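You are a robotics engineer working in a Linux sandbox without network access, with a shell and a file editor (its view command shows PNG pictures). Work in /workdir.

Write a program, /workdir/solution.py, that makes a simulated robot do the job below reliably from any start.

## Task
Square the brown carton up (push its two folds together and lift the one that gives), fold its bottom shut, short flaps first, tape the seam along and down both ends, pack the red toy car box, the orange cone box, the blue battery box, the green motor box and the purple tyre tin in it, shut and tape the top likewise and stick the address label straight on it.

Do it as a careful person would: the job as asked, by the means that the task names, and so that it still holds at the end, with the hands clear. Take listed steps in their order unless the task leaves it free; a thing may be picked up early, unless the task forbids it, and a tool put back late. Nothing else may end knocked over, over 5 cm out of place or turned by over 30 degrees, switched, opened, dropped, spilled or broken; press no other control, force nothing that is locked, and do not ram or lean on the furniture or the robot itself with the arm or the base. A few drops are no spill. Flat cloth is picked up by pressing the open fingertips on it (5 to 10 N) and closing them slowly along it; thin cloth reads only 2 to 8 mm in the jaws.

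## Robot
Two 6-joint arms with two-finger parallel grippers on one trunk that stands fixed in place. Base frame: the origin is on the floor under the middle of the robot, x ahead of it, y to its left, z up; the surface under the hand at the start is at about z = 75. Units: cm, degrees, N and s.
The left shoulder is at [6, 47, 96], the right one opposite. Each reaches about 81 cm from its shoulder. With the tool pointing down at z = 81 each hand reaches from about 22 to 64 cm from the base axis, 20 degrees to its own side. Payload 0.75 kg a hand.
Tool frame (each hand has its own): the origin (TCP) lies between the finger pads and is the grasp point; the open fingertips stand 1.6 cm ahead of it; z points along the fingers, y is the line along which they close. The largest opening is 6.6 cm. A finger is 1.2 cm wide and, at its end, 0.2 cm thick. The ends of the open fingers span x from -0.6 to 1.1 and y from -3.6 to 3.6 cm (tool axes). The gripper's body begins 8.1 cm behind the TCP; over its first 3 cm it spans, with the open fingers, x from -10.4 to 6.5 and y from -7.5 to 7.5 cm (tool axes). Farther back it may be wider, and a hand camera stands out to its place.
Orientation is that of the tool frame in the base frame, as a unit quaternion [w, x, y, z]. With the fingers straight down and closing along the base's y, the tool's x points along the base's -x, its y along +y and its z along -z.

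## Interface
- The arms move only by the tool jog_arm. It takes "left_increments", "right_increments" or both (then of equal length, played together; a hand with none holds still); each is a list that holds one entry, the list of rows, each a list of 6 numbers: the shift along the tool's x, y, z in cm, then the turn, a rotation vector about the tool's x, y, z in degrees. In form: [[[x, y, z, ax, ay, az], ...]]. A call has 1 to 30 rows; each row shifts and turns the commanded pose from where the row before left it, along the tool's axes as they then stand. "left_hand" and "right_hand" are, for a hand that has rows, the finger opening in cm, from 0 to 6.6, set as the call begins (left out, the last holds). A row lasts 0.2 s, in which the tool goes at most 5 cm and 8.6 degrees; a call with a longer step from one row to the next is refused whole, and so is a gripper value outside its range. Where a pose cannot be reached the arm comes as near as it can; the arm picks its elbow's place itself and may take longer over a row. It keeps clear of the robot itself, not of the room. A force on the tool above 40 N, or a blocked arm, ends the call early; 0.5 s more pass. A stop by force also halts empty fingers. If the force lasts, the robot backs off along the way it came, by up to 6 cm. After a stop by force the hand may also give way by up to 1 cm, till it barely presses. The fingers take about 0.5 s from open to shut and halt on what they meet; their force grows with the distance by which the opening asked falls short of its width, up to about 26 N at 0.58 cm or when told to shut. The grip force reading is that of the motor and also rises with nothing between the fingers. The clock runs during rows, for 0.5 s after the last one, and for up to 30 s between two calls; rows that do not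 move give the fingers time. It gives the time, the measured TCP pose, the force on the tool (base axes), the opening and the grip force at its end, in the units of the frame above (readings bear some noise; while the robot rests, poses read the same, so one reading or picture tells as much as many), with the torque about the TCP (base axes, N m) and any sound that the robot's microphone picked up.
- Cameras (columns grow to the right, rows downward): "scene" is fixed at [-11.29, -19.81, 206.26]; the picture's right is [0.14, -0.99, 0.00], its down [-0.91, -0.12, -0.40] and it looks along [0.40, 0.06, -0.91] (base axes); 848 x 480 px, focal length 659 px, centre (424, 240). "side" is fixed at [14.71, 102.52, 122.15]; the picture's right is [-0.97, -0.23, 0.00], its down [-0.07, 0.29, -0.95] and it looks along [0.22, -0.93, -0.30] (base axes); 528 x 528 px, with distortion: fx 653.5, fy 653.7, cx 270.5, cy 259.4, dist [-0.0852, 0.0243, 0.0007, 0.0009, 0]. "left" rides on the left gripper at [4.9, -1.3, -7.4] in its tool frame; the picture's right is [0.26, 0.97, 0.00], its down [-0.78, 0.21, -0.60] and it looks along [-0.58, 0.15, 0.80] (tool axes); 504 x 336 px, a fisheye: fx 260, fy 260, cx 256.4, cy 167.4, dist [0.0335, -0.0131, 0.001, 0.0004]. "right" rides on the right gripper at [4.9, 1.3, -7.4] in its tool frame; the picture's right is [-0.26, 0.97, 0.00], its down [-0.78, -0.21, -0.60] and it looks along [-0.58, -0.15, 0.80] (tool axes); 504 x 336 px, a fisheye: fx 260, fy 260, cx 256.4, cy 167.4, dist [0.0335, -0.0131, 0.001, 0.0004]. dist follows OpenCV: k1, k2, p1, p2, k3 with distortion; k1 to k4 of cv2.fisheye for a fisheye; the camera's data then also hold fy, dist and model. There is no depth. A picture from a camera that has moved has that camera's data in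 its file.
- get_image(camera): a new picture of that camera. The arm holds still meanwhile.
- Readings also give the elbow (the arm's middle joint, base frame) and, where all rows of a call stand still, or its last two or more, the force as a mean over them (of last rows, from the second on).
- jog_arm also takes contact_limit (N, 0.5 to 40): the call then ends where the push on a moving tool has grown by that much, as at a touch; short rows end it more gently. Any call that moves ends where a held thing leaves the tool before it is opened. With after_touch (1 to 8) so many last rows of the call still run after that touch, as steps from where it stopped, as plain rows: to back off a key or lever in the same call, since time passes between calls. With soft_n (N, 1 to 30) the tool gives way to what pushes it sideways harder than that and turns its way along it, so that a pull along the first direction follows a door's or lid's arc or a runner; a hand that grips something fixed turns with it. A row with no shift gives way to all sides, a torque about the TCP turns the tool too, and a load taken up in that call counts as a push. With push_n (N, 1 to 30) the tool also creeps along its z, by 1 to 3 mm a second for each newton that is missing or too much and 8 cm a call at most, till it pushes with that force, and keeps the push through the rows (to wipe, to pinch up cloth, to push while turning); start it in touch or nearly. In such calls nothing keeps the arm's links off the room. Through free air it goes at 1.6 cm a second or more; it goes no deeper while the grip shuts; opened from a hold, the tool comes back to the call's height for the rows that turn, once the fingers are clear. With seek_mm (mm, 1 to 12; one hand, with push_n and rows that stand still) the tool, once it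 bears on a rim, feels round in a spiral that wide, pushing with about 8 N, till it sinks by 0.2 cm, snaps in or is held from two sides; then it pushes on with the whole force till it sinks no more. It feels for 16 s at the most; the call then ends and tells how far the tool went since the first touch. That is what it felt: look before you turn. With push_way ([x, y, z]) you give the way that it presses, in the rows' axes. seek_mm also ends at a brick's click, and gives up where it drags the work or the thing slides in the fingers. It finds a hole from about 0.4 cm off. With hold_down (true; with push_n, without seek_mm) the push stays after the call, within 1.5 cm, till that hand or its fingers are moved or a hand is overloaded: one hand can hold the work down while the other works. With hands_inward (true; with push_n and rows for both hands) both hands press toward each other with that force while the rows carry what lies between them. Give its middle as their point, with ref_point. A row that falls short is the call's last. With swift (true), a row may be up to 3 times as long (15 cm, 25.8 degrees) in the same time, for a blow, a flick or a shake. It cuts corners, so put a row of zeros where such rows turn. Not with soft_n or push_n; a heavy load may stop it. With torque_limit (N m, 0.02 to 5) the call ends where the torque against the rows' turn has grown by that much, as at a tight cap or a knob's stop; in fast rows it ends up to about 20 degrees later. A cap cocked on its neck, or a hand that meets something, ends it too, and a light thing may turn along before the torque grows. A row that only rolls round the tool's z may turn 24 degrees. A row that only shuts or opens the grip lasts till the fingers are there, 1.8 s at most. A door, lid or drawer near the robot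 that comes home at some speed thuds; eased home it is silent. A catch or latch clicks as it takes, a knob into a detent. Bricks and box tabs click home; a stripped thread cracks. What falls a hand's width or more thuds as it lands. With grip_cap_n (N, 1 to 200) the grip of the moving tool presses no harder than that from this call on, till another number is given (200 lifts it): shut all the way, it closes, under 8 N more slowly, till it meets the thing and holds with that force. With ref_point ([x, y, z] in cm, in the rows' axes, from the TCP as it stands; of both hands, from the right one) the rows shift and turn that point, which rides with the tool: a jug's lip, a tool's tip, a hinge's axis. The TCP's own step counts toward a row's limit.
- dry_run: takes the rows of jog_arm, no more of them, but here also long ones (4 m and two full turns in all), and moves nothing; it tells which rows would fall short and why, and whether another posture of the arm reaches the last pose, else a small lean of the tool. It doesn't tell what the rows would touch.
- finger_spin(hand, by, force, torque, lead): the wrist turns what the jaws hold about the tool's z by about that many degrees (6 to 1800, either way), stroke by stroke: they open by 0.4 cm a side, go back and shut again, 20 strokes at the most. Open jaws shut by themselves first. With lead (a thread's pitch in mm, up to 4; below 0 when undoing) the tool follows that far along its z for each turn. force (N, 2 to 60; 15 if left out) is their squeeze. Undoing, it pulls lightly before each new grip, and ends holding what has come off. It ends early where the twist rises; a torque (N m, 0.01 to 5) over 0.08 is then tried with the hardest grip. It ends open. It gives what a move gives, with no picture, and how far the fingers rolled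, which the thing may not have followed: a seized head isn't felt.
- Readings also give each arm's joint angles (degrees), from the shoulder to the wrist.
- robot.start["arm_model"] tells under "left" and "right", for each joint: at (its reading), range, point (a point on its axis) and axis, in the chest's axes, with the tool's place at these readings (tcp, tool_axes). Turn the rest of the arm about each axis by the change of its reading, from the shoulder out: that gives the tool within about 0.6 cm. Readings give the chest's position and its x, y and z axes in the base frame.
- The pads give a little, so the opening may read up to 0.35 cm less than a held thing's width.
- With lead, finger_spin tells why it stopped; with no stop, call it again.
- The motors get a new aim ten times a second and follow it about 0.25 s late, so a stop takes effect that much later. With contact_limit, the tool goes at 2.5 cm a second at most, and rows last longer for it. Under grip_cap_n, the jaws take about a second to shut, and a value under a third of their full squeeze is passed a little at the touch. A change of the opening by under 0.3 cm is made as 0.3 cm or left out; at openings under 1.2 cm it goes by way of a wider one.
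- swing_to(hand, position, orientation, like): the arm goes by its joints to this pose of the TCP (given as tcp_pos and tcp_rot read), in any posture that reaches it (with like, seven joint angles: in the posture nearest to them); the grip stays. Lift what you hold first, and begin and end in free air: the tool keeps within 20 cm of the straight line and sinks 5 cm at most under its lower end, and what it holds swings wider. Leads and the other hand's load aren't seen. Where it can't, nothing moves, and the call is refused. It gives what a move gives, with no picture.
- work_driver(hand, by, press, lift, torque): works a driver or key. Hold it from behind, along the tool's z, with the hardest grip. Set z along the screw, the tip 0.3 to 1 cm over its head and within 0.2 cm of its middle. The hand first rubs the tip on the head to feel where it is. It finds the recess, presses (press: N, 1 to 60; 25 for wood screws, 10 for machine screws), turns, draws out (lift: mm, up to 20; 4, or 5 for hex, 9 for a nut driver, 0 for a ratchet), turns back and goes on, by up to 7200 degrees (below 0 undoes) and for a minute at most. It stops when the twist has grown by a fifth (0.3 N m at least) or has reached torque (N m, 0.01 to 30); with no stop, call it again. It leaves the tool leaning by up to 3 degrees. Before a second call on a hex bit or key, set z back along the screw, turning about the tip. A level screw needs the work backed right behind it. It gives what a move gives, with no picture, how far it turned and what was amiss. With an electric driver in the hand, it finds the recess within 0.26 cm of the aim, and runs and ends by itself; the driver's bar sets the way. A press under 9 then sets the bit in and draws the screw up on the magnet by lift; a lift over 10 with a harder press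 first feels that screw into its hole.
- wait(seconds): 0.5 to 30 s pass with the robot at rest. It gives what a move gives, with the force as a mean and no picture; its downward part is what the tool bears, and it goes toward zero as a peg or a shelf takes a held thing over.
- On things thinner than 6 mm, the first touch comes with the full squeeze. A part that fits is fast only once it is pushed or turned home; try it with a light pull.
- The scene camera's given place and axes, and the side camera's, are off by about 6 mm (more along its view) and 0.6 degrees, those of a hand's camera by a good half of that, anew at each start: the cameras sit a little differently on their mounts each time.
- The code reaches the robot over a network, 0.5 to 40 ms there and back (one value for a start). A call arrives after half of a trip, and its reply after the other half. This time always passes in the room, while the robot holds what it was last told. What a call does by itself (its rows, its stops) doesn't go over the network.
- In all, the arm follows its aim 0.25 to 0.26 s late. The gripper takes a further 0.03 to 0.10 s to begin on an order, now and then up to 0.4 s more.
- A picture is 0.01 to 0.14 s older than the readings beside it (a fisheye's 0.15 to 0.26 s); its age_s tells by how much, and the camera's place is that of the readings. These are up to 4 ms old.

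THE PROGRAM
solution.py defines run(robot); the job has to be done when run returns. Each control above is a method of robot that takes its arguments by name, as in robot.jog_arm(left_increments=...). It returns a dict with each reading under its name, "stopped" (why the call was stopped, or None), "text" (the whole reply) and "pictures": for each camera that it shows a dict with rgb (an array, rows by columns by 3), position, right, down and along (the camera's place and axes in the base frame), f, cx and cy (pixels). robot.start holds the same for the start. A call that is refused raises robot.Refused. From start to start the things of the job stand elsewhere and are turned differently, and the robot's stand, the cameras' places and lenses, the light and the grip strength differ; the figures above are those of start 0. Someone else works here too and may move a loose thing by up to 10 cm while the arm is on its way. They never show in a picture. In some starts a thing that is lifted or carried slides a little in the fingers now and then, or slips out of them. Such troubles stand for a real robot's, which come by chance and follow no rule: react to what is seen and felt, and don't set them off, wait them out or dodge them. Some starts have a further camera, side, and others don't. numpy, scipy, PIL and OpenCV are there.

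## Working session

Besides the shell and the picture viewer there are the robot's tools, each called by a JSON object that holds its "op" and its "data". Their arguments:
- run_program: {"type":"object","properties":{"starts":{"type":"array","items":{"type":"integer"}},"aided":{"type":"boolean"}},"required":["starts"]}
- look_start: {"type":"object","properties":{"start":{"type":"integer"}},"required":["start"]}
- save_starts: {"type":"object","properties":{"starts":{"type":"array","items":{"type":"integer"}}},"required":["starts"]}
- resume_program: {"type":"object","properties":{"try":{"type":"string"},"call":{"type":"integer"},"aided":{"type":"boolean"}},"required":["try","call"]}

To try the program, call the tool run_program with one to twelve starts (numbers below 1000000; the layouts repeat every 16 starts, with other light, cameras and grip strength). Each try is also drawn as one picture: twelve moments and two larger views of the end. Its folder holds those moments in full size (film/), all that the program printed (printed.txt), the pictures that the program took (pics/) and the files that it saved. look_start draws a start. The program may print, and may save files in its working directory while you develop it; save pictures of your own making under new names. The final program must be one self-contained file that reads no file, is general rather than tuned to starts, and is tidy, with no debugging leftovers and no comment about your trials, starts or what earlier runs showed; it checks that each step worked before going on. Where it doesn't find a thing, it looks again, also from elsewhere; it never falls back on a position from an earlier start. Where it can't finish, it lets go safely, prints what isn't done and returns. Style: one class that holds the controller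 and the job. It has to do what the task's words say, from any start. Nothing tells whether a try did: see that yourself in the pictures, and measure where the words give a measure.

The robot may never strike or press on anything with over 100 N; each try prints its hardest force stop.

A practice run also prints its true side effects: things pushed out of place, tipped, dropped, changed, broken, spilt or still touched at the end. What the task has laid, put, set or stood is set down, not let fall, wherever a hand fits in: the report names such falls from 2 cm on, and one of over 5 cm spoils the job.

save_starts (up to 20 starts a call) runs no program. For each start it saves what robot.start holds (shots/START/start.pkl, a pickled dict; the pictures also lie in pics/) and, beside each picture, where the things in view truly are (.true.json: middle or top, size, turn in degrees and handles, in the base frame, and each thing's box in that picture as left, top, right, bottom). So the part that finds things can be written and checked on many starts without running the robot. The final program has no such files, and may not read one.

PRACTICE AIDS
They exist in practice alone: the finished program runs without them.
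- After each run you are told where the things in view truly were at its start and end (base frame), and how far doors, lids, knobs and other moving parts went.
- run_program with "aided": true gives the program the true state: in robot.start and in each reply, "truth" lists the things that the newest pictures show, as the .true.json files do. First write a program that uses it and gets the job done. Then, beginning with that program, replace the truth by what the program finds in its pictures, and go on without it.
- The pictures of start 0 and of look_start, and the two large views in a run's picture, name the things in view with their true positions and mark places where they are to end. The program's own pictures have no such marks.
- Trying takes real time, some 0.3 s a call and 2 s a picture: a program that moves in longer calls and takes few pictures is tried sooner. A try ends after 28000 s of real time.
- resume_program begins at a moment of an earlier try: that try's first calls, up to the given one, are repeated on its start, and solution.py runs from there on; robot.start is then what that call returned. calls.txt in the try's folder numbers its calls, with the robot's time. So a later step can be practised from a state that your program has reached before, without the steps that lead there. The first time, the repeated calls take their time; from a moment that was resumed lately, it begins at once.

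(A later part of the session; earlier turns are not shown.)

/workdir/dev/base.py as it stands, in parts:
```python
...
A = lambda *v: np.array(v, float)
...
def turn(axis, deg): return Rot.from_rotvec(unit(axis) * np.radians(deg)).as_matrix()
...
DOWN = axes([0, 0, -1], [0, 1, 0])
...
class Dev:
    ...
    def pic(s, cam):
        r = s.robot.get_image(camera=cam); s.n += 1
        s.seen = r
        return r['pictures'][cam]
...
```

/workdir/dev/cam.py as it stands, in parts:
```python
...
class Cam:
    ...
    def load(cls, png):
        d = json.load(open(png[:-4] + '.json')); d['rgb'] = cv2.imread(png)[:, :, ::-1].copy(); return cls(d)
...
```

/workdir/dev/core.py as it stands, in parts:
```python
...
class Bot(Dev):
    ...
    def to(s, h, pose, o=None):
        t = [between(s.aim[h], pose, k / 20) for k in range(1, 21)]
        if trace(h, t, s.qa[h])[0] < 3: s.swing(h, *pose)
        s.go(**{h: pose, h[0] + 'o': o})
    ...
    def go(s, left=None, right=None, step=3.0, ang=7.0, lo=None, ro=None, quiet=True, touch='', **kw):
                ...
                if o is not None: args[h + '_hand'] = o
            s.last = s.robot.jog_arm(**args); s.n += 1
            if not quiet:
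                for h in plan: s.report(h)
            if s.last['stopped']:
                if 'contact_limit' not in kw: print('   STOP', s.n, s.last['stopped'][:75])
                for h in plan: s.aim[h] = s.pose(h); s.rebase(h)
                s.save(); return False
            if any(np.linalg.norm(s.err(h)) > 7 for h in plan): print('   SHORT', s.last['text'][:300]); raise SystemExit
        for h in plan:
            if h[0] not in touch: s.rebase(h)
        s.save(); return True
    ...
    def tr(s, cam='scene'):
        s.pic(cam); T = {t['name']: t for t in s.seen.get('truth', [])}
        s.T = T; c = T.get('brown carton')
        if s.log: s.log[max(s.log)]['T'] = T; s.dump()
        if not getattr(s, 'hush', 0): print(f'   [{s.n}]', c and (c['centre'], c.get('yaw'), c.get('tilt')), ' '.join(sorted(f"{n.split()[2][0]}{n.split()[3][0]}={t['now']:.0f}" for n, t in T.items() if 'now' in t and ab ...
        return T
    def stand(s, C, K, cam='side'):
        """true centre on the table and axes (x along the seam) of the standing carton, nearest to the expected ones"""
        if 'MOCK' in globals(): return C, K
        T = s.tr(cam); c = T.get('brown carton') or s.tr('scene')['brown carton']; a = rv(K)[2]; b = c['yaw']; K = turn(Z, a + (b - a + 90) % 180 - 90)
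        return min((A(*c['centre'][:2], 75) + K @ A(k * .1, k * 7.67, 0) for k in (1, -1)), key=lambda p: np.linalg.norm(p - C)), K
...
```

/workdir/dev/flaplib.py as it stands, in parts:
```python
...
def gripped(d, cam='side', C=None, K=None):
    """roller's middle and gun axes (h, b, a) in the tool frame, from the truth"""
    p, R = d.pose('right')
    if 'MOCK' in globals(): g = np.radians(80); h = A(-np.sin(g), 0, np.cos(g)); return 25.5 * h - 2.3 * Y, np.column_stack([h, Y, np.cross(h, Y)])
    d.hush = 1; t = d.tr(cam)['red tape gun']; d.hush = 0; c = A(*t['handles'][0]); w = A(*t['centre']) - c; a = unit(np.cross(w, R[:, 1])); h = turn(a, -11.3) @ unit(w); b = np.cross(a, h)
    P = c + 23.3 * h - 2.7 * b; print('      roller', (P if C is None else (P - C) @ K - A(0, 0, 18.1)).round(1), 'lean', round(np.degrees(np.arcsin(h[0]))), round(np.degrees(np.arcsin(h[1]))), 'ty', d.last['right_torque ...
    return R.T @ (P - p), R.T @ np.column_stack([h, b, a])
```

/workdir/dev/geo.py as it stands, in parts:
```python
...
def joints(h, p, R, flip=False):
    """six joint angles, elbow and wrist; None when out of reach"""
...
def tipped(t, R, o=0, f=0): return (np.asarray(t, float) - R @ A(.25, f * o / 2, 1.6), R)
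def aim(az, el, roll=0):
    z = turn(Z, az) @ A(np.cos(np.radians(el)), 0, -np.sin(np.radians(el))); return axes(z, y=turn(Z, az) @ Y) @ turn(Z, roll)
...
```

```bash
cd /workdir; for e in e26 e31 e32 e36 e38; do echo "## $e"; cat dev/$e.py; done; cat s/lib.py s/t2.py; cat dev/cam.py; ls runs | tail -20
```

```text
## e26
FROM='038'; CALL=118
def run(robot):
    d = Bot(robot); C, K = d.stand(A(40.6, -11.2, 75), np.eye(3)); zh = 17.35
    R = K @ turn(Y, -12) @ turn(Z, -90) @ DOWN
    H = lambda u, z, v=-3.2: tipped(C + K @ A(u, v, zh + z), R, 6.6, 1)
    B = lambda v, z, el=0, u=8: tipped(C + K @ A(u, v, zh + .45 + z), K @ aim(-75, el))
    S = lambda u, z: tipped(C + K @ A(u, 1, zh + z), K @ aim(-20, 42, -90))
    d.to('right', H(6.2, 14), 6.6); d.to('left', S(-17, 17), 0); d.go(left=S(-13, 6))
    d.go(left=S(-7.8, 4)); d.go(left=S(-7.5, -.8), step=1, touch='l', quiet=False); d.tr('side')
    d.go(right=H(6, 5)); d.go(right=H(4.8, -2.4), step=.8, touch='r', quiet=False); d.tr('side')
    d.go(left=[S(-9, 1.5), S(-14, 4), S(-17, 9)], step=1.5); d.tr('side')
    d.to('left', tipped(C + K @ A(-15, 16, zh + 14), K @ aim(-50, 20))); d.to('left', B(13, 12), 0)
    d.go(left=B(6, 11)); d.go(left=B(6, 7.6), step=1, touch='l', quiet=False)
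    for w in (B(2.5, 6.8), B(.5, 4.8, 5)):
        d.go(left=w, step=.7, touch='l', quiet=False); T = d.tr('side')
    if 'MOCK' not in globals() and np.linalg.norm(d.err('left')) > 3: return
    d.go(right=[H(4, 5), H(2, 13)], step=2); d.tr('side')
    d.go(left=[B(-.5, 2.5, 20), B(1.5, -1, 38)], step=.7, touch='l', quiet=False)
    C, K = d.stand(C, K); D = lambda v, z, el=0: tipped(C + K @ A(-3, -v, zh + .45 + z), K @ aim(75, el))
    d.to('right', up(H(2, 13, -12), 8)); d.to('right', D(12, 18), 0); d.go(right=D(6, 11)); d.go(right=D(6, 7.6), step=1, touch='r', quiet=False)
    for w in ([D(2.5, 6.8), D(.5, 4.8, 5)], [D(-.5, 2.5, 20), D(1.5, -.5, 38)]):
        d.go(right=w, step=.7, touch='r', quiet=False); T = d.tr('side')
    d.go(right=D(7, 9, 38), left=B(7, 9, 38)); d.tr('side')
## e31
FROM='043'; CALL=130
def run(robot):
    d = Bot(robot); C, K = d.stand(A(40.6, -11.2, 75), np.eye(3)); zh = 17.35
    H = lambda u, z, v=-3.2, t=12: tipped(C + K @ A(u, v, zh + z), K @ turn(X, t) @ turn(Y, -12) @ turn(Z, -90) @ DOWN, 6.6, 1)
    def B(h, v, z, el, u=5, az=75): s = SIDE[h]; return tipped(C + K @ A(u, s * v, zh + .45 + z), K @ aim(-s * az, el, 180))
    d.go(right=H(4.8, -2.0), ang=3, touch='r', quiet=False); d.tr('side')
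    L = lambda *a: B('left', *a)
    d.to('left', tipped(C + K @ A(-15, 16, zh + 16), K @ aim(-50, 30, -90))); d.to('left', L(14, 13, 5), 0)
    d.go(left=L(7, 10.5, 0)); d.pic('left')
    for w in ([L(5, 8.3, 0), L(3.1, 7.6, 0)], [L(1.3, 6.6, 0)], [L(0, 5.2, 3)], [L(0, 3.2, 10)], [L(.7, 1.2, 18), L(.7, .3, 22)]):
        d.go(left=w, step=.6, touch='l', quiet=False); d.tr('side')
    d.pic('left')
    d.go(right=[H(4.3, 3), H(3.5, 12, -3.5, 4), H(3, 16, -10, 4)], step=2); d.tr('side')
    d.go(left=[L(.7, 3, 18), L(0, 6, 10), L(2, 10, 10), L(10, 14, 10)], step=1); C, K = d.stand(C, K)
    R = lambda *a: B('right', *a, u=0, az=70)
    d.to('right', up(R(12, 13, 20), 6), 0); d.go(right=R(7, 10.5, 0)); d.pic('right')
    for w in ([R(5, 8.8, 0), R(3.1, 8.2, 0)], [R(1.3, 7.2, 0)], [R(0.3, 5.8, 3)], [R(0.5, 3.8, 10)], [R(.9, 1.8, 18), R(.9, .8, 22)]):
        d.go(right=w, step=.6, touch='r', quiet=False); d.tr('side')
    d.go(right=[R(.9, 3, 18), R(.3, 6, 10), R(2, 10, 10), R(12, 14, 10)], step=1); C, K = d.stand(C, K)
    P = lambda v, z: B('left', v, z, 22, -2)
    d.go(left=P(-3, 8)); d.go(left=P(-3, -1), step=.6, touch='l', quiet=False); d.tr('side'); d.pic('left'); d.tr('scene')
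## e32
FROM='049'; CALL=168
def run(robot):
    d = Bot(robot); C, K = d.stand(A(40.3, -12.3, 75), turn(Z, 5)); zh = 17.35
    L = lambda f, dz: arc('left', C, K, zh, f, 0, dz, az=70)
    d.go(left=L(35, 3), right=up(d.aim['right'], 6)); d.go(left=L(35, 0), step=1)
    for ff in ((40, 45, 50, 55), (60, 65, 70), (75, 80, 85, 90)):
        d.go(left=[L(f, -np.interp(f, [35, 65], [.3, 2.2])) for f in ff], step=.7, touch='l', quiet=False); d.tr('side')
    d.go(left=[L(f, -np.interp(f, [45, 80], [0, 2])) for f in range(80, 44, -7)] + [L(45, 4)], step=1); C, K = d.stand(C, K)
    G = turn(Z, 8) @ DOWN; u = turn(Z, 8) @ X; p = A(32, -42.9, 78.4)
    d.to('right', (A(32, -42.9, 104), G), 5); d.go(right=(p + 5 * Z, G)); d.pic('right'); d.go(right=(p, G), step=1.5)
    d.go(right=[d.aim['right']] * 5, ro=0, touch='r', quiet=False)
    d.go(right=[(p + u * 25 * (1 - np.cos(r)) * .6 + Z * (25 * np.sin(r) + 1.3), G) for r in np.radians([20, 45, 60, 75])] + [(p + u * 11 + 33 * Z, G)], step=1.5); print(d.tr('side').get('red tape gun'))
    Q = lambda u, v, z, psi=0, gam=70: gun(C + K @ A(u, v, zh + .75 + z), K, psi, gam)
    d.go(right=Q(6, -27, -7, 0, 0)); d.go(right=Q(6, -25, -6, 0, 84), ang=4); d.go(right=Q(6, -25, -6), ang=3, quiet=False); print(d.tr('side').get('red tape gun')); d.pic('right'); d.pic('scene')
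    P = lambda v, z: tipped(C + K @ A(-3, v, zh + .45 + z), K @ aim(-70, 20, 180))
    d.go(left=P(-3.2, 8))
    for z in (2, -1, -3): d.go(left=P(-3.2, z), step=.6, touch='l', quiet=False); d.tr('side')
    d.pic('left'); d.tr('scene')
## e36
FROM='052'; CALL=216
def run(robot):
    d = Bot(robot); C, K = d.stand(A(40.6, -13.9, 75), turn(Z, 6)); zh = 17.35
    P = lambda v, z, u=-3, el=27: tipped(C + K @ A(u, v, zh + .45 + z), K @ aim(-80, el, 180))
    off = A(-24.69, -2.51, 4.23); R0 = d.aim['right'][1]
    def Q(u, z, psi=0, v=0):
        R = turn(K[:, 1], -psi) @ R0
        return (C + K @ A(u, v, zh + .75 + z) - R @ off, R)
    def go(*w): d.go(right=list(w), step=.6, ang=3, touch='r'); gripped(d, 'side', C, K)
    for z in np.arange(0, 4, .4):
        d.go(right=Q(8.5, z), touch='r'); t = d.last['right_torque'][1]; print(round(z, 1), t, d.err('right'))
        if t > -.25: break
    go(Q(8.5, z)); d.pic('scene'); go(Q(8, z - 1), Q(4, z - 1)); z -= 1
    d.go(left=[P(-2.4, 1), P(-2.4, 3)], step=1); d.go(left=P(5, 3, -1, 35), step=1); d.go(left=P(5, -2, -1, 35), step=.6, touch='l')
    go(Q(-4, z, 15), Q(-11, z, 33, .5), Q(-14, z, 42, .8)); go(Q(-12, -.5, 45, .8), Q(-9.5, -.5, 45, .8)); go(Q(-9.5, -7, 45, .8))
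    go(Q(-16, -6, 45)); d.go(right=[Q(-16, 6, 35), Q(0, 8, 0, -20)]); d.pic('scene'); d.go(left=P(7, 6, -1, 35)); d.tr('side'); d.tr('scene')
    d.go(left=(C + A(13, 19, 24), aim(-90, 30, 180))); d.pic('left')
## e38
FROM='054'; CALL=247
def run(robot):
    d = Bot(robot); C, K = d.stand(A(41.4, -13.1, 75), turn(Z, 7)); zh = 17.35
    d.go(left=up((d.aim['left'][0] + 12 * Y, d.aim['left'][1]), 4)); off, G = gripped(d)
    def Q(u, z, psi=0, v=0):
        W = K @ turn(Y, -psi); R = np.column_stack([-W[:, 2], W[:, 0], -W[:, 1]]) @ G.T
        return (C + K @ A(u, v, zh + .75 + z) - R @ off, R)
    def seen():
        c = d.pic('scene')
        if 'MOCK' in globals(): return [0] * 9
        out = []
        for u in np.arange(10.6, 6, -.5):
            q = (C + K @ A(u, -.3, 18.1) - c['position']) @ np.column_stack([c['right'], c['down'], c['along']]); x, y = (q[:2] / q[2] * c['f'] + (c['cx'], c['cy'])).round().astype(int)
            p = c['rgb'][y, x - 3:x + 4].mean(0); out.append(round(p[2] / p[0], 2))
        return out
    for psi, u, zz in ((80, 10, (-1, -3, -5)), (60, 10, (-1, -3)), (35, 10, (.2, -.6, -1.5))):
        d.go(right=Q(u, 6, psi, -6)); off, G = gripped(d, 'side', C, K); free = d.last['right_torque'][1]
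        for z in zz:
            d.go(right=Q(u, 4, psi)); d.go(right=[Q(u, z, psi), Q(u - .6, z, psi)], step=.5, touch='r'); gripped(d, 'side', C, K); t = d.last['right_torque'][1]
            d.go(right=[Q(u, 4, psi), Q(u, 6, psi, -6)]); print(psi, z, 'V', round((free - t) / (.255 * np.sin(np.radians(psi)) + .027 * np.cos(np.radians(psi))), 1), *seen())
exec(open('/workdir/dev/base.py').read()); exec(open('/workdir/dev/geo.py').read())
from scipy.spatial import cKDTree
def standing(C, K, zh, fl):
    """boxes of a standing carton; fl: angles far, near, left, right"""
    B = {}
    for n, d, half, L, w, hz in (('far', X, 11.175, 7.5, 7.6, zh), ('near', -X, 11.175, 7.5, 7.6, zh), ('left', Y, 7.675, 11, 7.7, zh + .4), ('right', -Y, 7.675, 11, 7.7, zh + .4)):
        t = np.cross(Z, d); B[n + 'W'] = (d * half + Z * hz / 2, np.column_stack([d, t, Z]), A(.175, L, hz / 2))
        a = np.radians(fl.get(n, 0)); e = Z * np.cos(a) - d * np.sin(a)
        B[n] = (d * half + Z * hz + e * w / 2, np.column_stack([np.cross(t, e), t, e]), A(.175, L - .3, w / 2))
    return {n: (C + K @ c, K @ R, h) for n, (c, R, h) in B.items()}
def show(name, h, pose, o, B, other=None):
    P = hand_pts(h, *pose, o); g = gap(P, B); r = joints(h, *pose)
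    s = ' '.join(f'{n}={v:.1f}' for n, v in g.items() if v < 2)
    if other is not None: s += f' HANDS={cKDTree(other).query(P)[0].min():.1f}'
    print(name, h[0], 'slack', round(slack(h, *pose)), r and r[0].round().astype(int), r and round(float(np.linalg.norm(r[2] - shoulder(h))), 1), s); return P
exec(open('/workdir/s/lib.py').read())
def gunpose(P,K,psi,gam,rot=0,L=19.5):
    G=K@turn(Y,-psi); h,b,a=-G[:,2],G[:,0],-G[:,1]; g=np.radians(gam)
    return P-L*h+2.7*b, turn(K[:,1],-rot)@axes(h*np.cos(g)-a*np.sin(g),y=b)
for x,y in ((39,-12),(44,-12),(44,-7)):
 for yaw in (5,-5,-15,-25):
  K=turn(Z,yaw); C=A(x,y,0); o=''
  for gam in (45,60,75):
    r=[]
    for T in (93.1,85.8):
      far=[gunpose(C+K@A(u,0,T+z),K,p,gam,ro) for u,z,p,ro in ((15,-6,-5,0),(12.5,-6,3,-15),(12.5,1,3,-15),(9,4,0,0))]
      near=[gunpose(C+K@A(u,0,T+z),K,p,gam,ro) for u,z,p,ro in ((-11,1,55,0),(-12.5,-6,55,8),(-16,-6,60,0))]
      r+= [min(slack('right',*p) for p in far),min(slack('right',*p) for p in near)]
    o+=f' | g{gam} '+' '.join(f'{v:4.0f}' for v in r)+f" D={np.linalg.norm(near[-1][0]-20*near[-1][1][:,2]-shoulder('right')):.0f}"
  print(x,y,f'{yaw:4d}',o)
import json, numpy as np, cv2
class Cam:
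    def __init__(s, d):
        s.p = np.array(d['position'], float); s.R = np.column_stack([d['right'], d['down'], d['along']]).astype(float)
        s.f = np.array([d['f'], d.get('fy', d['f'])], float); s.c = np.array([d['cx'], d['cy']], float)
        s.k = np.array(d['dist'], float) if 'dist' in d else None; s.model = d.get('model'); s.rgb = d.get('rgb')
    @classmethod
    def load(cls, png):
        d = json.load(open(png[:-4] + '.json')); d['rgb'] = cv2.imread(png)[:, :, ::-1].copy(); return cls(d)
    def pix(s, P):
        q = (np.asarray(P, float) - s.p) @ s.R
        if s.model == 'fisheye':
            r = np.hypot(q[..., 0], q[..., 1]) + 1e-9; t = np.arctan2(r, q[..., 2]); k = s.k
            u = q[..., :2] * (t * (1 + k[0]*t**2 + k[1]*t**4 + k[2]*t**6 + k[3]*t**8) / r)[..., None]
        else:
            u = q[..., :2] / q[..., 2:]
            if s.k is not None:
                k = s.k; x, y = u[..., 0], u[..., 1]; r2 = x*x + y*y; g = 1 + k[0]*r2 + k[1]*r2**2 + k[4]*r2**3
                u = np.stack([x*g + 2*k[2]*x*y + k[3]*(r2 + 2*x*x), y*g + k[2]*(r2 + 2*y*y) + 2*k[3]*x*y], -1)
        return u * s.f + s.c
    def ray(s, uv):
        u = (np.asarray(uv, float) - s.c) / s.f
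        if s.model == 'fisheye':
            r = np.linalg.norm(u, axis=-1) + 1e-9; t = r.copy(); k = s.k
            for _ in range(8): t = r / (1 + k[0]*t**2 + k[1]*t**4 + k[2]*t**6 + k[3]*t**8)
            q = np.concatenate([u * (np.sin(t) / r)[..., None], np.cos(t)[..., None]], -1)
        else:
            if s.k is not None:
                sh = u.shape; u = cv2.undistortPoints(u.reshape(-1, 1, 2), np.eye(3), s.k).reshape(sh)
            q = np.concatenate([u, np.ones(u.shape[:-1] + (1,))], -1); q /= np.linalg.norm(q, axis=-1, keepdims=True)
        return q @ s.R.T
    def at(s, uv, z):
        d = s.ray(uv); return s.p + d * ((z - s.p[2]) / d[..., 2])[..., None]
    def ortho(s, z, x0, x1, y0, y1, k):
        xs = np.arange(x1, x0, -1 / k); ys = np.arange(y1, y0, -1 / k)
        P = np.stack([*np.meshgrid(xs, ys, indexing='ij'), np.full((len(xs), len(ys)), z)], -1)
        u = s.pix(P).astype('float32')
        return cv2.remap(s.rgb, u[..., 0], u[..., 1], cv2.INTER_CUBIC)
def grid(im, x0, x1, y0, y1, k, step=5):
    im = im.copy()
    for x in np.arange(np.ceil(x0 / step) * step, x1, step):
        r = int((x1 - x) * k); im[r:r+1, ::4] = (0, 255, 255); cv2.putText(im, f'{x:g}', (2, r), 0, .4, (255, 255, 0))
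    for y in np.arange(np.ceil(y0 / step) * step, y1, step):
        c = int((y1 - y) * k); im[::4, c:c+1] = (0, 255, 255); cv2.putText(im, f'{y:g}', (c, 12), 0, .4, (255, 255, 0))
    return im
def bright(im):
    g = im.astype(float) / 255; return (np.clip(g / max(np.percentile(g, 99), .3), 0, 1) ** .75 * 255).astype('uint8')
def save(f, im): cv2.imwrite(f, im[:, :, ::-1])
037_start11
038_start11
039_start11
040_start11
041_start11
042_start11
043_start11
044_start11
045_start11
046_start11
047_start11
048_start11
049_start11
050_start11
051_start11
052_start11
053_start11
054_start11
055_start11
056_start11
```

View /workdir/start0/pics/000_scene.png

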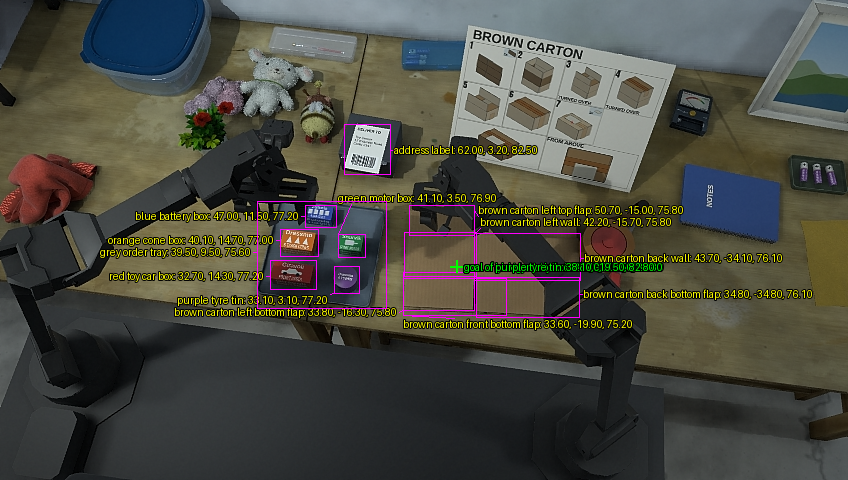

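```bash
cd /workdir; cat > s/lay.py <<'E'
import json,glob
for i in range(16):
    T={}
    for f in sorted(glob.glob(f'shots/{i}/pics/*.true.json')):
        for t in json.load(open(f))['things']: T.setdefault(t['name'],t)
    g=lambda n:(lambda t:f"({t['centre'][0]:.0f},{t['centre'][1]:.0f},{t.get('yaw',0):.0f})" if t and 'centre' in t else str(t and t.get('top')))(T.get(n))
    print(i,'S' if glob.glob(f'shots/{i}/pics/*side.png') else '-','C',g('brown carton'),'tray',g('grey order tray'),'lab',g('address label'),*[n[:3]+g(n) for n in ('red toy car box','orange cone box','blue battery box','green motor box','purple tyre tin')])
print({n:{k:v for k,v in t.items() if k not in('name','box')} for n,t in T.items() if 'flap' not in n})
print([ (n,t) for n,t in T.items() if 'flap' in n][:2])
E
python3 s/lay.py; python3 - <<'E'
import cv2,numpy as np
ims=[cv2.resize(cv2.imread(f'/workdir/shots/{i}/pics/000_scene.png'),(480,272),interpolation=cv2.INTER_AREA) for i in range(16)]
for i,m in enumerate(ims): cv2.putText(m,str(i),(4,18),0,.6,(0,255,255),2)
cv2.imwrite('/workdir/v/a.png',np.vstack([np.hstack(ims[i:i+4]) for i in range(0,16,4)]))
E
```

```text
0 S C (42,-19,-86) tray (40,10,-90) lab (62,3,-94) red(33,14,-90) ora(40,15,-90) blu(47,12,-90) gre(41,4,-90) pur(33,3,-90)
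1 S C (44,-7,-79) tray None lab (65,18,-93) red(38,29,-90) ora(45,30,-90) blu(52,26,-90) gre(46,18,-90) pur(38,18,-90)
2 S C (38,-4,-80) tray (34,24,-90) lab (54,17,-90) red(28,29,-90) ora(35,30,-90) blu(42,26,-90) gre(36,18,-90) pur(28,18,-90)
3 S C (38,-6,-101) tray (40,20,-90) lab (59,13,-83) red(33,24,-90) ora(40,25,-90) blu(47,22,-90) gre(41,14,-90) pur(33,13,-90)
4 S C (38,-2,-79) tray (36,26,-179) lab (62,13,-97) red(41,33,-179) ora(42,25,-179) blu(38,18,-179) gre(30,24,-179) pur(30,32,-179)
5 S C (46,-14,-85) tray (44,14,-90) lab (63,7,-91) red(38,19,-90) ora(45,20,-90) blu(52,16,-90) gre(46,8,-90) pur(38,8,-90)
6 S C (43,-11,-114) tray None lab (58,14,-91) red(33,24,-90) ora(40,25,-90) blu(47,22,-90) gre(41,14,-90) pur(33,13,-90)
7 S C (43,-3,-74) tray (39,24,-9) lab (61,18,-97) red(33,18,-9) ora(34,25,-9) blu(38,31,-9) gre(45,24,-9) pur(44,16,-9)
8 S C (38,-4,-58) tray (34,24,-90) lab (57,18,-97) red(28,29,-90) ora(35,30,-90) blu(42,26,-90) gre(36,18,-90) pur(28,18,-90)
9 S C (51,-7,-90) tray (46,18,88) lab (64,12,-90) red(53,13,88) ora(45,13,88) blu(38,16,88) gre(45,24,88) pur(53,24,88)
10 S C None tray (44,19,-179) lab (62,8,-93) red(49,26,-179) ora(50,18,-179) blu(46,11,-179) gre(38,17,-179) pur(38,25,-179)
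11 S C (41,-3,-92) tray (34,24,-90) lab (54,18,-86) red(28,29,-90) ora(35,30,-90) blu(42,26,-90) gre(36,18,-90) pur(28,18,-90)
12 S C None tray (50,20,-90) lab (68,13,-85) red(43,24,-90) ora(50,25,-90) blu(57,22,-90) gre(51,14,-90) pur(43,13,-90)
13 S C (40,-11,-84) tray (40,20,-90) lab (61,12,-89) red(33,24,-90) ora(40,25,-90) blu(47,22,-90) gre(41,14,-90) pur(33,13,-90)
14 S C (41,-11,-90) tray (40,20,-90) lab (59,14,-93) red(33,24,-90) ora(40,25,-90) blu(47,22,-90) gre(41,14,-90) pur(33,13,-90)
15 S C (43,-22,-112) tray (38,11,96) lab (58,2,-87) red(45,7,96) ora(38,6,96) blu(30,8,96) gre(35,17,96) pur(43,18,96)
{'brown carton': {'centre': [43.4, -22.5, 75.2], 'size': [22.0, 10.1, 0.4], 'yaw': -112.0, 'tilt': 0, 'foot_top_z': [75.0, 75.3]}, 'red toy car box': {'centre': [44.9, 7.0, 77.2], 'size': [8.5, 4.0, 3.6], 'yaw': 96.0, 'tilt': 0, 'foot_top_z': [75.4, 79.0]}, 'brown carton inside': {'top': [39.2, -20.9, 82.8], 'size': [20.8, 13.8], 'yaw': -112.0}, 'orange cone box': {'centre': [37.6, 5.8, 77.0], 'size': [7.0, 4.2, 3.2], 'yaw': 96.0, 'tilt': 0, 'foot_top_z': [75.4, 78.6]}, 'blue battery box': {'centre': [30.4, 8.2, 77.2], 'size': [6.0, 3.1, 3.6], 'yaw': 96.0, 'tilt': 0, 'foot_top_z': [75.4, 79.0]}, 'green motor box': {'centre': [35.3, 16.8, 76.9], 'size': [5.0, 3.6, 3.0], 'yaw': 96.0, 'tilt': 0, 'foot_top_z': [75.4, 78.4]}, 'purple tyre tin': {'centre': [43.3, 18.1, 77.2], 'size': [4.9, 4.9, 3.6], 'yaw': 96.0, 'tilt': 0, 'foot_top_z': [75.4, 79.0]}, 'address label': {'centre': [57.7, 2.5, 82.5], 'size': [7.6, 11.4, 0.0], 'yaw': -87.0, 'tilt': 0, 'foot_top_z': [82.4, 82.6]}, 'brown carton left wall': {'centre': [44.7, -19.3, 75.8], 'moves': 'turns', 'axis': [-0.93, 0.37, 0.0], 'pivot': [41.9, -26.2, 75.9], 'now': 2.0, 'shut_open': [90.0, 0.0]}, 'grey order tray': {'centre':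 [37.6, 11.0, 75.6], 'size': [24.0, 23.0, 1.2], 'yaw': 96.0, 'tilt': 0, 'foot_top_z': [75.0, 76.2]}, 'brown carton back wall': {'centre': [37.8, -36.5, 76.1], 'moves': 'turns', 'axis': [-0.93, 0.37, 0.0], 'pivot': [33.8, -46.7, 75.9], 'now': 178.0, 'shut_open': [90.0, 0.0]}}
[('brown carton left bottom flap', {'name': 'brown carton left bottom flap', 'centre': [36.8, -16.1, 75.8], 'handles': [[33.1, -17.2, 75.9]], 'moves': 'turns', 'axis': [-0.37, -0.93, 0.03], 'pivot': [40.3, -17.5, 75.8], 'now': 0.0, 'shut_open': [90.0, 0.0], 'box': [27, -37, 149, 95]}), ('brown carton front bottom flap', {'name': 'brown carton front bottom flap', 'centre': [35.1, -19.2, 75.2], 'handles': [[33.7, -14.8, 75.2]], 'moves': 'turns', 'axis': [0.37, 0.93, 0.0], 'pivot': [38.7, -20.7, 75.2], 'now': 0.0, 'shut_open': [90.0, 0.0], 'box': [-5, -72, 161, 100]})]
```

View /workdir/v/a.png

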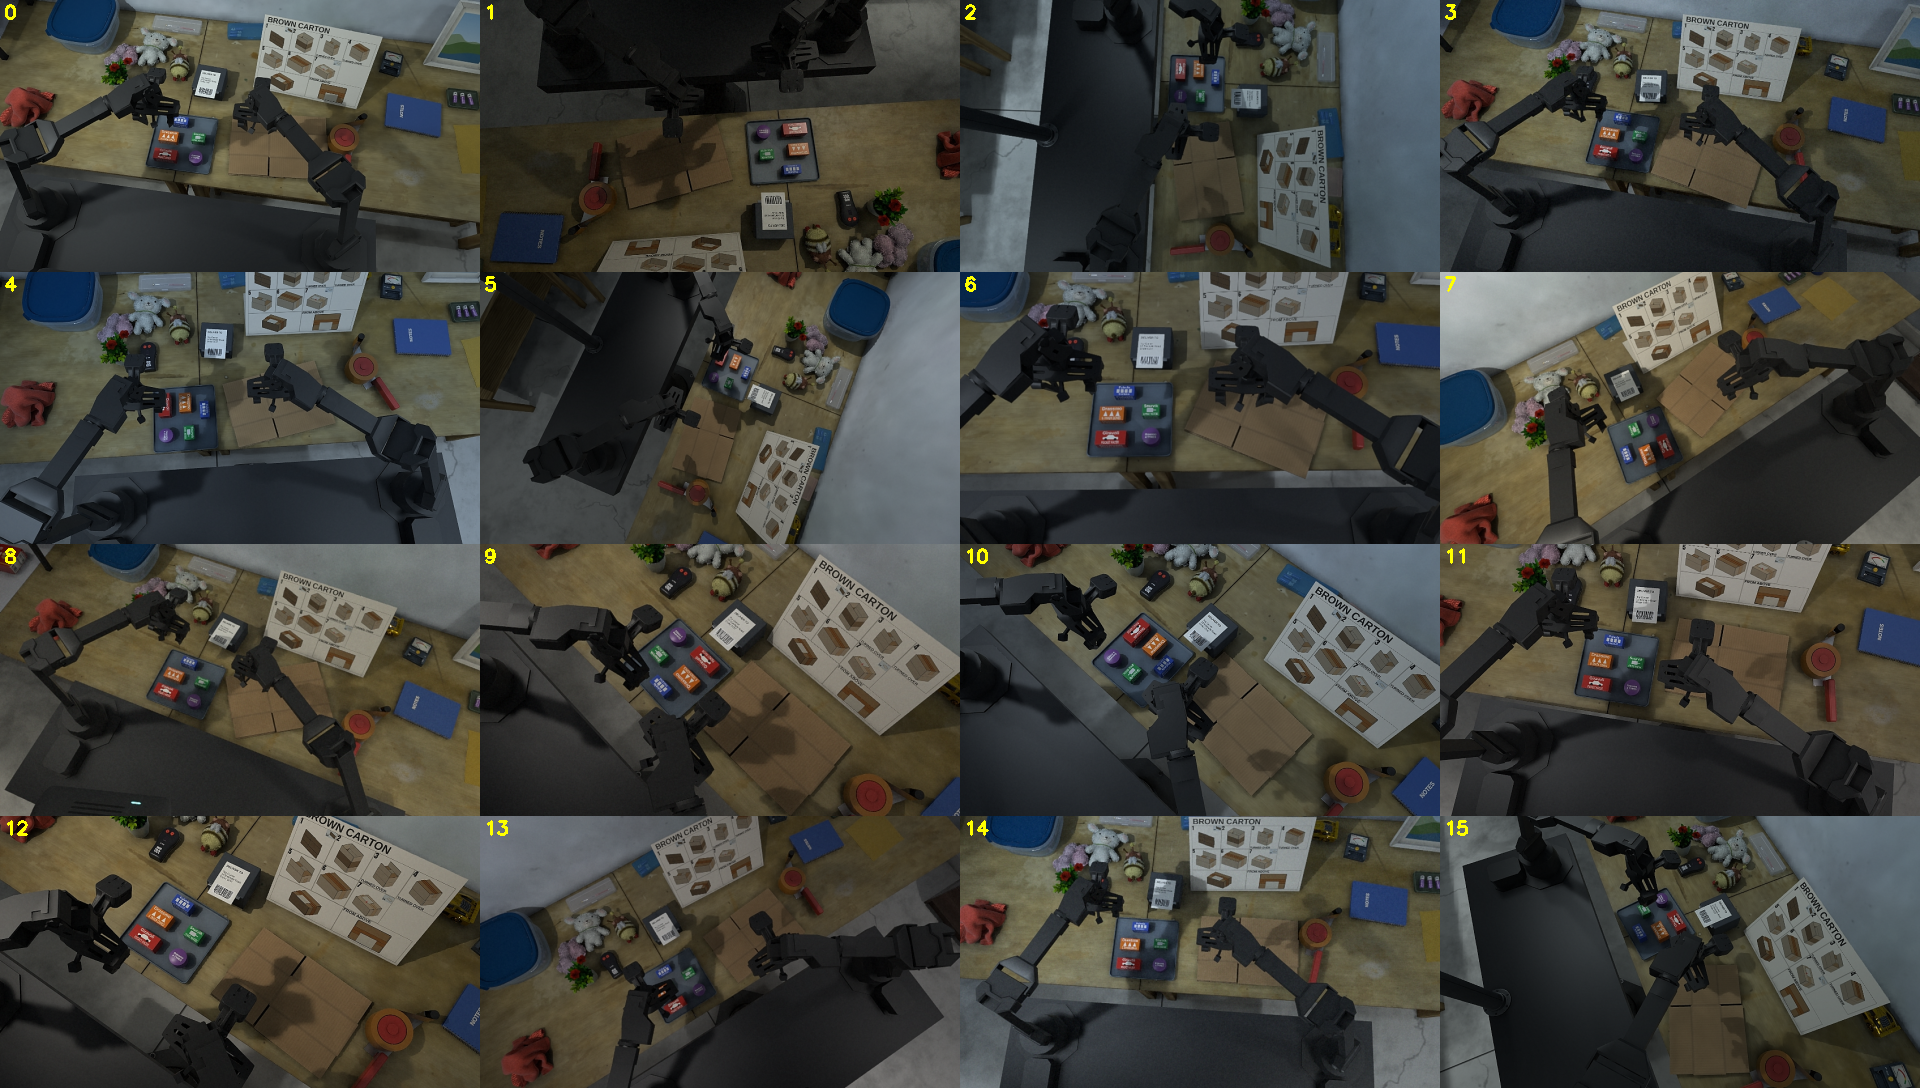

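```bash
cd /workdir; cat > dev/e39.py <<'E'
FROM='050'; CALL=179
def run(robot):
    d = Bot(robot); C, K = d.stand(A(40.3, -12.1, 75), turn(Z, 5)); zh = 17.35
    S = lambda v, z: tipped(C + K @ A(8, v, z), K @ aim(-80, 33, 180))
    d.go(left=[S(12, 29), S(13, 12), S(10, 8)]); d.go(left=S(2.3, 8), step=.6, touch='l'); d.go(left=[S(12, 12), S(12, 29)]); C, K = d.stand(C, turn(Z, -12))
    if 'MOCK' in globals(): K = turn(Z, -15); C = A(40.3, -14, 75)
    G = turn(Z, 8) @ DOWN; u = turn(Z, 8) @ X; p = A(39.2, -41.9, 78.4)
    d.to('right', (p + 22 * Z, G), 5); d.go(right=(p + 5 * Z, G)); d.pic('right'); d.go(right=(p, G), step=1.5)
    d.go(right=[d.aim['right']] * 7, ro=0, touch='r', quiet=False, grip_cap_n=9)
    d.go(right=[(p + u * 21 * (1 - np.cos(r)) + Z * 21 * np.sin(r), G) for r in np.radians([10, 20, 30])], step=1, quiet=False); off, Gt = gripped(d)
    d.go(right=[d.aim['right']] * 4, ro=0, grip_cap_n=200, quiet=False); print(d.last['right_finger_force'])
    if 'MOCK' in globals(): g = np.radians(60); h = A(-np.sin(g), 0, np.cos(g)); off, Gt = 19.4 * h - 2.7 * Y, np.column_stack([h, Y, np.cross(h, Y)])
    print(off, Gt)
    def Q(u, z, psi=0, v=0):
        W = K @ turn(Y, -psi); R = np.column_stack([-W[:, 2], W[:, 0], -W[:, 1]]) @ Gt.T
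        return (C + K @ A(u, v, zh + .75 + z) - R @ off, R)
    p, R = d.aim['right']; c = p + R @ off; T = turn(G[:, 1], 20)
    d.go(right=(c + T @ (p - c) + 2 * Z, T @ R), ang=4); d.go(right=Q(8, -3, 0, -24), ang=5, quiet=False); o2, G2 = gripped(d, 'side', C, K); print(o2, G2); d.pic('scene'); d.pic('right')
    P = lambda v, z, u=-3, el=27: tipped(C + K @ A(u, v, zh + .45 + z), K @ aim(-70, el, 180))
    d.go(left=P(-2.4, 8))
    for z in (1, -2, -5): d.go(left=P(-2.4, z), step=.6, touch='l', quiet=False); d.tr('side')
E
dev/b core turnlib flaplib e39; dev/mock
```

```text
0
[-16.8  -2.7   9.7] [[-0.87  0.   -0.5 ]
 [ 0.    1.    0.  ]
 [ 0.5   0.   -0.87]]
[-25.11  -2.3    4.43] [[-0.98  0.   -0.17]
 [ 0.    1.    0.  ]
 [ 0.17  0.   -0.98]]
mock ok
```

{"op": "resume_program", "data": {"try": "050_start11", "call": 179, "aided": true}}

```text
start 11: the program ran to its end; ended at 223 s after 2 calls; force stops 0; side effects: none; picture: runs/057_start11/film.png
truly, at the start (base frame, cm): brown carton middle [41.1, -3.0, 75.2], turned -92.0 degrees; red toy car box middle [27.7, 29.3, 77.2], turned -90.0 degrees; brown carton inside top [36.6, -2.9, 82.8], turned -92.0 degrees; orange cone box middle [35.1, 29.7, 77.0], turned -90.0 degrees; blue battery box middle [42.0, 26.5, 77.2], turned -90.0 degrees; green motor box middle [36.1, 18.5, 76.9], turned -90.0 degrees; purple tyre tin middle [28.1, 18.1, 77.2], turned -90.0 degrees; address label middle [53.8, 17.8, 82.5], turned -86.0 degrees; grey order tray middle [34.5, 24.5, 75.6], turned -90.0 degrees; brown carton left bottom flap middle [32.7, 0.8, 75.8], turned to 0.0 degrees (shut 90.0, open 0.0); brown carton front bottom flap middle [32.2, -2.7, 75.2], turned to 0.0 degrees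 (shut 90.0, open 0.0); brown carton left wall middle [41.2, 0.5, 75.8], turned to 2.0 degrees (shut 90.0, open 0.0); label feeder middle [56.4, 18.0, 78.7], turned -86.0 degrees; remote control middle [56.2, 44.0, 76.3], turned -86.0 degrees; brown carton back bottom flap middle [31.8, -17.7, 76.1], turned to 0.0 degrees (shut 90.0, open 0.0); brown carton left top flap middle [49.7, 0.2, 75.8], turned to 0.0 degrees (shut 90.0, open 0.0)
truly, at the end (base frame, cm): brown carton middle [39.3, -4.4, 87.6], turned -173.0 degrees; red toy car box middle [27.7, 29.3, 77.2], turned -90.0 degrees; brown carton inside top [40.1, -12.0, 92.1], turned -173.0 degrees; orange cone box middle [35.1, 29.8, 77.0], turned -90.0 degrees; blue battery box middle [42.0, 26.6, 77.2], turned -90.0 degrees; green motor box middle [36.1, 18.6, 76.9], turned -90.0 degrees; purple tyre tin middle [28.2, 18.1, 77.2], turned -90.0 degrees; address label middle [53.8, 17.8, 82.5], turned -86.0 degrees; brown carton front bottom flap middle [39.6, -7.1, 95.4], turned to 46.0 degrees (shut 90.0, open 0.0); brown carton left bottom flap middle [47.1, -11.1, 92.4], turned to 88.7 degrees (shut 90.0, open 0.0); brown carton left wall middle [50.9, -10.8, 87.6], turned to 87.4 degrees (shut 90.0, open 0.0); brown carton back bottom flap middle [40.1, -17.0, 95.4], turned to 45.4 degrees (shut 90.0, open 0.0); brown carton front top flap middle [39.3, -4.5, 78.8], turned to 1.9 degrees (shut 90.0, open 0.0); brown carton right bottom flap middle [32.5, -13.1, 92.4], turned to 88.6 degrees (shut 90.0, open 0.0); brown carton left top flap middle [50.9, -10.8, 79.2], turned to -0.0 degrees (shut 90.0, open 0.0); brown carton back wall middle [40.4, -19.7, 87.6], turned to 92.6 degrees (shut 90.0,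 open 0.0)
truly, parts that move: brown carton left bottom flap turns from 90 (shut) to 0 (open) degrees: 0 at the start, 0 to 137.4 on the way, 88.7 at the end; brown carton front bottom flap turns from 90 (shut) to 0 (open) degrees: 0 at the start, -4.7 to 85.9 on the way, 46 at the end; brown carton left wall turns from 90 (shut) to 0 (open) degrees: 2 at the start, 2 to 91.8 on the way, 87.4 at the end; brown carton back bottom flap turns from 90 (shut) to 0 (open) degrees: 0 at the start, -12.2 to 90 on the way, 45.4 at the end; brown carton left top flap turns from 90 (shut) to 0 (open) degrees: 0 at the start, 0 to 0 on the way, -0 at the end; brown carton right wall turns from 90 (shut) to 0 (open) degrees: 2 at the start, 2 to 91.8 on the way, 87.4 at the end; brown carton right bottom flap turns from 90 (shut) to 0 (open) degrees: -0 at the start, -0 to 115.6 on the way, 88.6 at the end; brown carton back wall turns from 90 (shut) to 0 (open) degrees: 178 at the start, 88.3 to 178 on the way, 92.6 at the end
   [180] ([39.3, -4.4, 87.6], -173.0, 90) bb=45 fb=46 ft=2 lb=89 rb=89 rw=87 
   SHORT t: 223.3
left_tcp_pos: [46.37, 2.96, 97.23]
left_tcp_rot: [0.289, 0.703, -0.515, 0.396]
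left_force: [-5.7, 5.7, 0.0]
left_torque: [0.0, 0.07, -0.17]
left_opening: 0.0
left_finger_force: 19.6
left_joint angles: [38.2, 24.6, 0.0, 91.4, 72.1, 30.3, 91.0]
left_elbow: [20.1, 35.89, 120.79]
right_tcp_pos:
```

```bash
cd /workdir; tail -3 runs/057*/calls.txt | cut -c1-600; dev/m 2 480 film/-1,-2
```

```text
179 219.4 s get_image
180 219.5 s get_image
181 223.3 s jog_arm
/workdir/runs/057_start11 2 (300, 960, 3)
```

View /workdir/v/a.png

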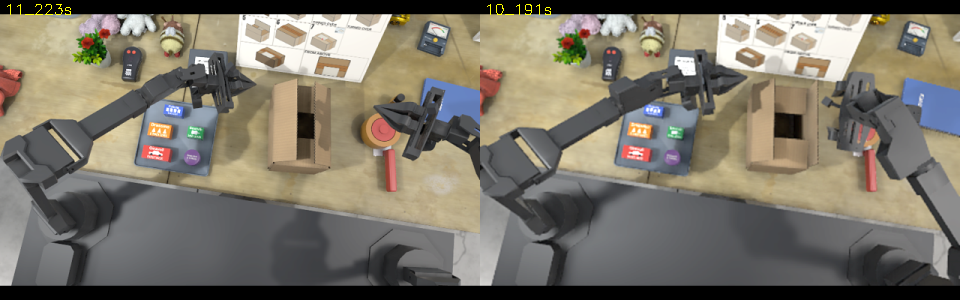

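```bash
cd /workdir; sed -i "s/print('   SHORT', s.last\['text'\]\[:300\]); raise SystemExit/print('   SHORT', [l for l in s.last['text'].split('\\\\n') if not l.startswith(('left_', 'right_', 'chest'))], s.aim); raise SystemExit/" dev/core.py; grep -n SHORT dev/core.py; dev/b core turnlib flaplib e39; python3 - <<'E'
exec(open('/workdir/dev/base.py').read()); exec(open('/workdir/dev/geo.py').read())
K=turn(Z,7);C=A(40.2,-12,75)
S = lambda v, z: tipped(C + K @ A(8, v, z), K @ aim(-80, 33, 180))
for a in ((12,29),(12.5,20),(13,12),(10,8),(2.3,8)): print(S(*a)[0],joints('left',*S(*a))[0])
E
```

```text
81:            if any(np.linalg.norm(s.err(h)) > 7 for h in plan): print('   SHORT', [l for l in s.last['text'].split('\n') if not l.startswith(('left_', 'right_', 'chest'))], s.aim); raise SystemExit
[ 46.25   2.3  104.66] [ 39.04  20.76  81.55  50.68  37.27 115.69]
[46.18  2.8  95.66] [38.6  26.03 91.36 70.78 30.12 91.5 ]
[46.12  3.29 87.66] [38.15 33.8  95.67 92.06 28.65 66.89]
[46.49  0.31 83.66] [40.73 41.86 89.51 97.64 26.85 62.48]
[47.43 -7.33 83.66] [46.35 51.56 69.43 77.86 22.63 87.83]
```

{"op": "resume_program", "data": {"try": "050_start11", "call": 179, "aided": true}}

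```text
start 11: the program ran to its end; ended at 223 s after 2 calls; force stops 0; side effects: none; picture: runs/058_start11/film.png
truly, at the start (base frame, cm): brown carton middle [41.1, -3.0, 75.2], turned -92.0 degrees; red toy car box middle [27.7, 29.3, 77.2], turned -90.0 degrees; brown carton inside top [36.6, -2.9, 82.8], turned -92.0 degrees; orange cone box middle [35.1, 29.7, 77.0], turned -90.0 degrees; blue battery box middle [42.0, 26.5, 77.2], turned -90.0 degrees; green motor box middle [36.1, 18.5, 76.9], turned -90.0 degrees; purple tyre tin middle [28.1, 18.1, 77.2], turned -90.0 degrees; address label middle [53.8, 17.8, 82.5], turned -86.0 degrees; grey order tray middle [34.5, 24.5, 75.6], turned -90.0 degrees; brown carton left bottom flap middle [32.7, 0.8, 75.8], turned to 0.0 degrees (shut 90.0, open 0.0); brown carton front bottom flap middle [32.2, -2.7, 75.2], turned to 0.0 degrees (shut 90.0, open 0.0); brown carton left wall middle [41.2, 0.5, 75.8], turned to 2.0 degrees (shut 90.0, open 0.0); label feeder middle [56.4, 18.0, 78.7], turned -86.0 degrees; remote control middle [56.2, 44.0, 76.3], turned -86.0 degrees; brown carton back bottom flap middle [31.8, -17.7, 76.1], turned to 0.0 degrees (shut 90.0, open 0.0); brown carton left top flap middle [49.7, 0.2, 75.8], turned to 0.0 degrees (shut 90.0, open 0.0)
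truly, at the end (base frame, cm): brown carton middle [39.3, -4.4, 87.6], turned -173.0 degrees; red toy car box middle [27.7, 29.3, 77.2], turned -90.0 degrees; brown carton inside top [40.1, -12.0, 92.1], turned -173.0 degrees; orange cone box middle [35.1, 29.8, 77.0], turned -90.0 degrees; blue battery box middle [42.0, 26.6, 77.2], turned -90.0 degrees; green motor box middle [36.1, 18.6, 76.9], turned -90.0 degrees; purple tyre tin middle [28.2, 18.1, 77.2], turned -90.0 degrees; address label middle [53.8, 17.8, 82.5], turned -86.0 degrees; brown carton front bottom flap middle [39.6, -7.1, 95.4], turned to 46.0 degrees (shut 90.0, open 0.0); brown carton left bottom flap middle [47.1, -11.1, 92.4], turned to 88.7 degrees (shut 90.0, open 0.0); brown carton left wall middle [50.9, -10.8, 87.6], turned to 87.4 degrees (shut 90.0, open 0.0); brown carton back bottom flap middle [40.1, -17.0, 95.4], turned to 45.4 degrees (shut 90.0, open 0.0); brown carton front top flap middle [39.3, -4.5, 78.8], turned to 1.9 degrees (shut 90.0, open 0.0); brown carton right bottom flap middle [32.5, -13.1, 92.4], turned to 88.6 degrees (shut 90.0, open 0.0); brown carton left top flap middle [50.9, -10.8, 79.2], turned to -0.0 degrees (shut 90.0, open 0.0); brown carton back wall middle [40.4, -19.7, 87.6], turned to 92.6 degrees (shut 90.0, open 0.0)
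truly, parts that move: brown carton left bottom flap turns from 90 (shut) to 0 (open) degrees: 0 at the start, 0 to 88.7 on the way, 88.7 at the end; brown carton front bottom flap turns from 90 (shut) to 0 (open) degrees: 0 at the start, 0 to 46 on the way, 46 at the end; brown carton left wall turns from 90 (shut) to 0 (open) degrees: 2 at the start, 2 to 87.4 on the way, 87.4 at the end; brown carton back bottom flap turns from 90 (shut) to 0 (open) degrees: 0 at the start, 0 to 45.4 on the way, 45.4 at the end; brown carton left top flap turns from 90 (shut) to 0 (open) degrees: 0 at the start, 0 to 0 on the way, -0 at the end; brown carton right bottom flap turns from 90 (shut) to 0 (open) degrees: 88.6 at the start, 88.6 to 88.6 on the way, 88.6 at the end; brown carton back wall turns from 90 (shut) to 0 (open) degrees: 92.6 at the start, 92.6 to 92.6 on the way, 92.6 at the end; brown carton right wall turns from 90 (shut) to 0 (open) degrees: 87.4 at the start, 87.4 to 87.4 on the way, 87.4 at the end
   [180] ([39.3, -4.4, 87.6], -173.0, 90) bb=45 fb=46 ft=2 lb=89 rb=89 rw=87 
   SHORT ['t: 223.3', "left joints allow a turn about the tool's z of: [260.0, -80.0]"] {'left': (array([46.43,  0.29, 83.66]), array([[ 0.16, -0.96,  0.25],
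       [-0.52, -0.29, -0.8 ],
       [ 0.84,  0.  , -0.54]])), 'right': (array([ 40.96, -25.11, 112.83]), array([[ 0.04,  0.97,  0.24],
       [ 0.17, -0.24,  0.96],
       [ 0.98,  0.  , -0.17]]))}
```

```bash
cd /workdir; cat > dev/e40.py <<'E'
FROM='050'; CALL=179
def run(robot):
    d = Bot(robot); C, K = d.stand(A(40.3, -12.1, 75), turn(Z, 5)); zh = 17.35
    S = lambda v, z: tipped(C + K @ A(8, v, z), K @ aim(-80, 33, 180))
    real = robot.jog_arm
    class P:
        def jog_arm(s, **k):
            print(np.array(k['left_increments'][0]).round(1)); print(robot.dry_run(**k)['text']); raise SystemExit
    d.robot = P()
    d.go(left=[S(12, 29), S(13, 12), S(10, 8)])
E
dev/b core turnlib flaplib e40
```

```text
(no output)
```

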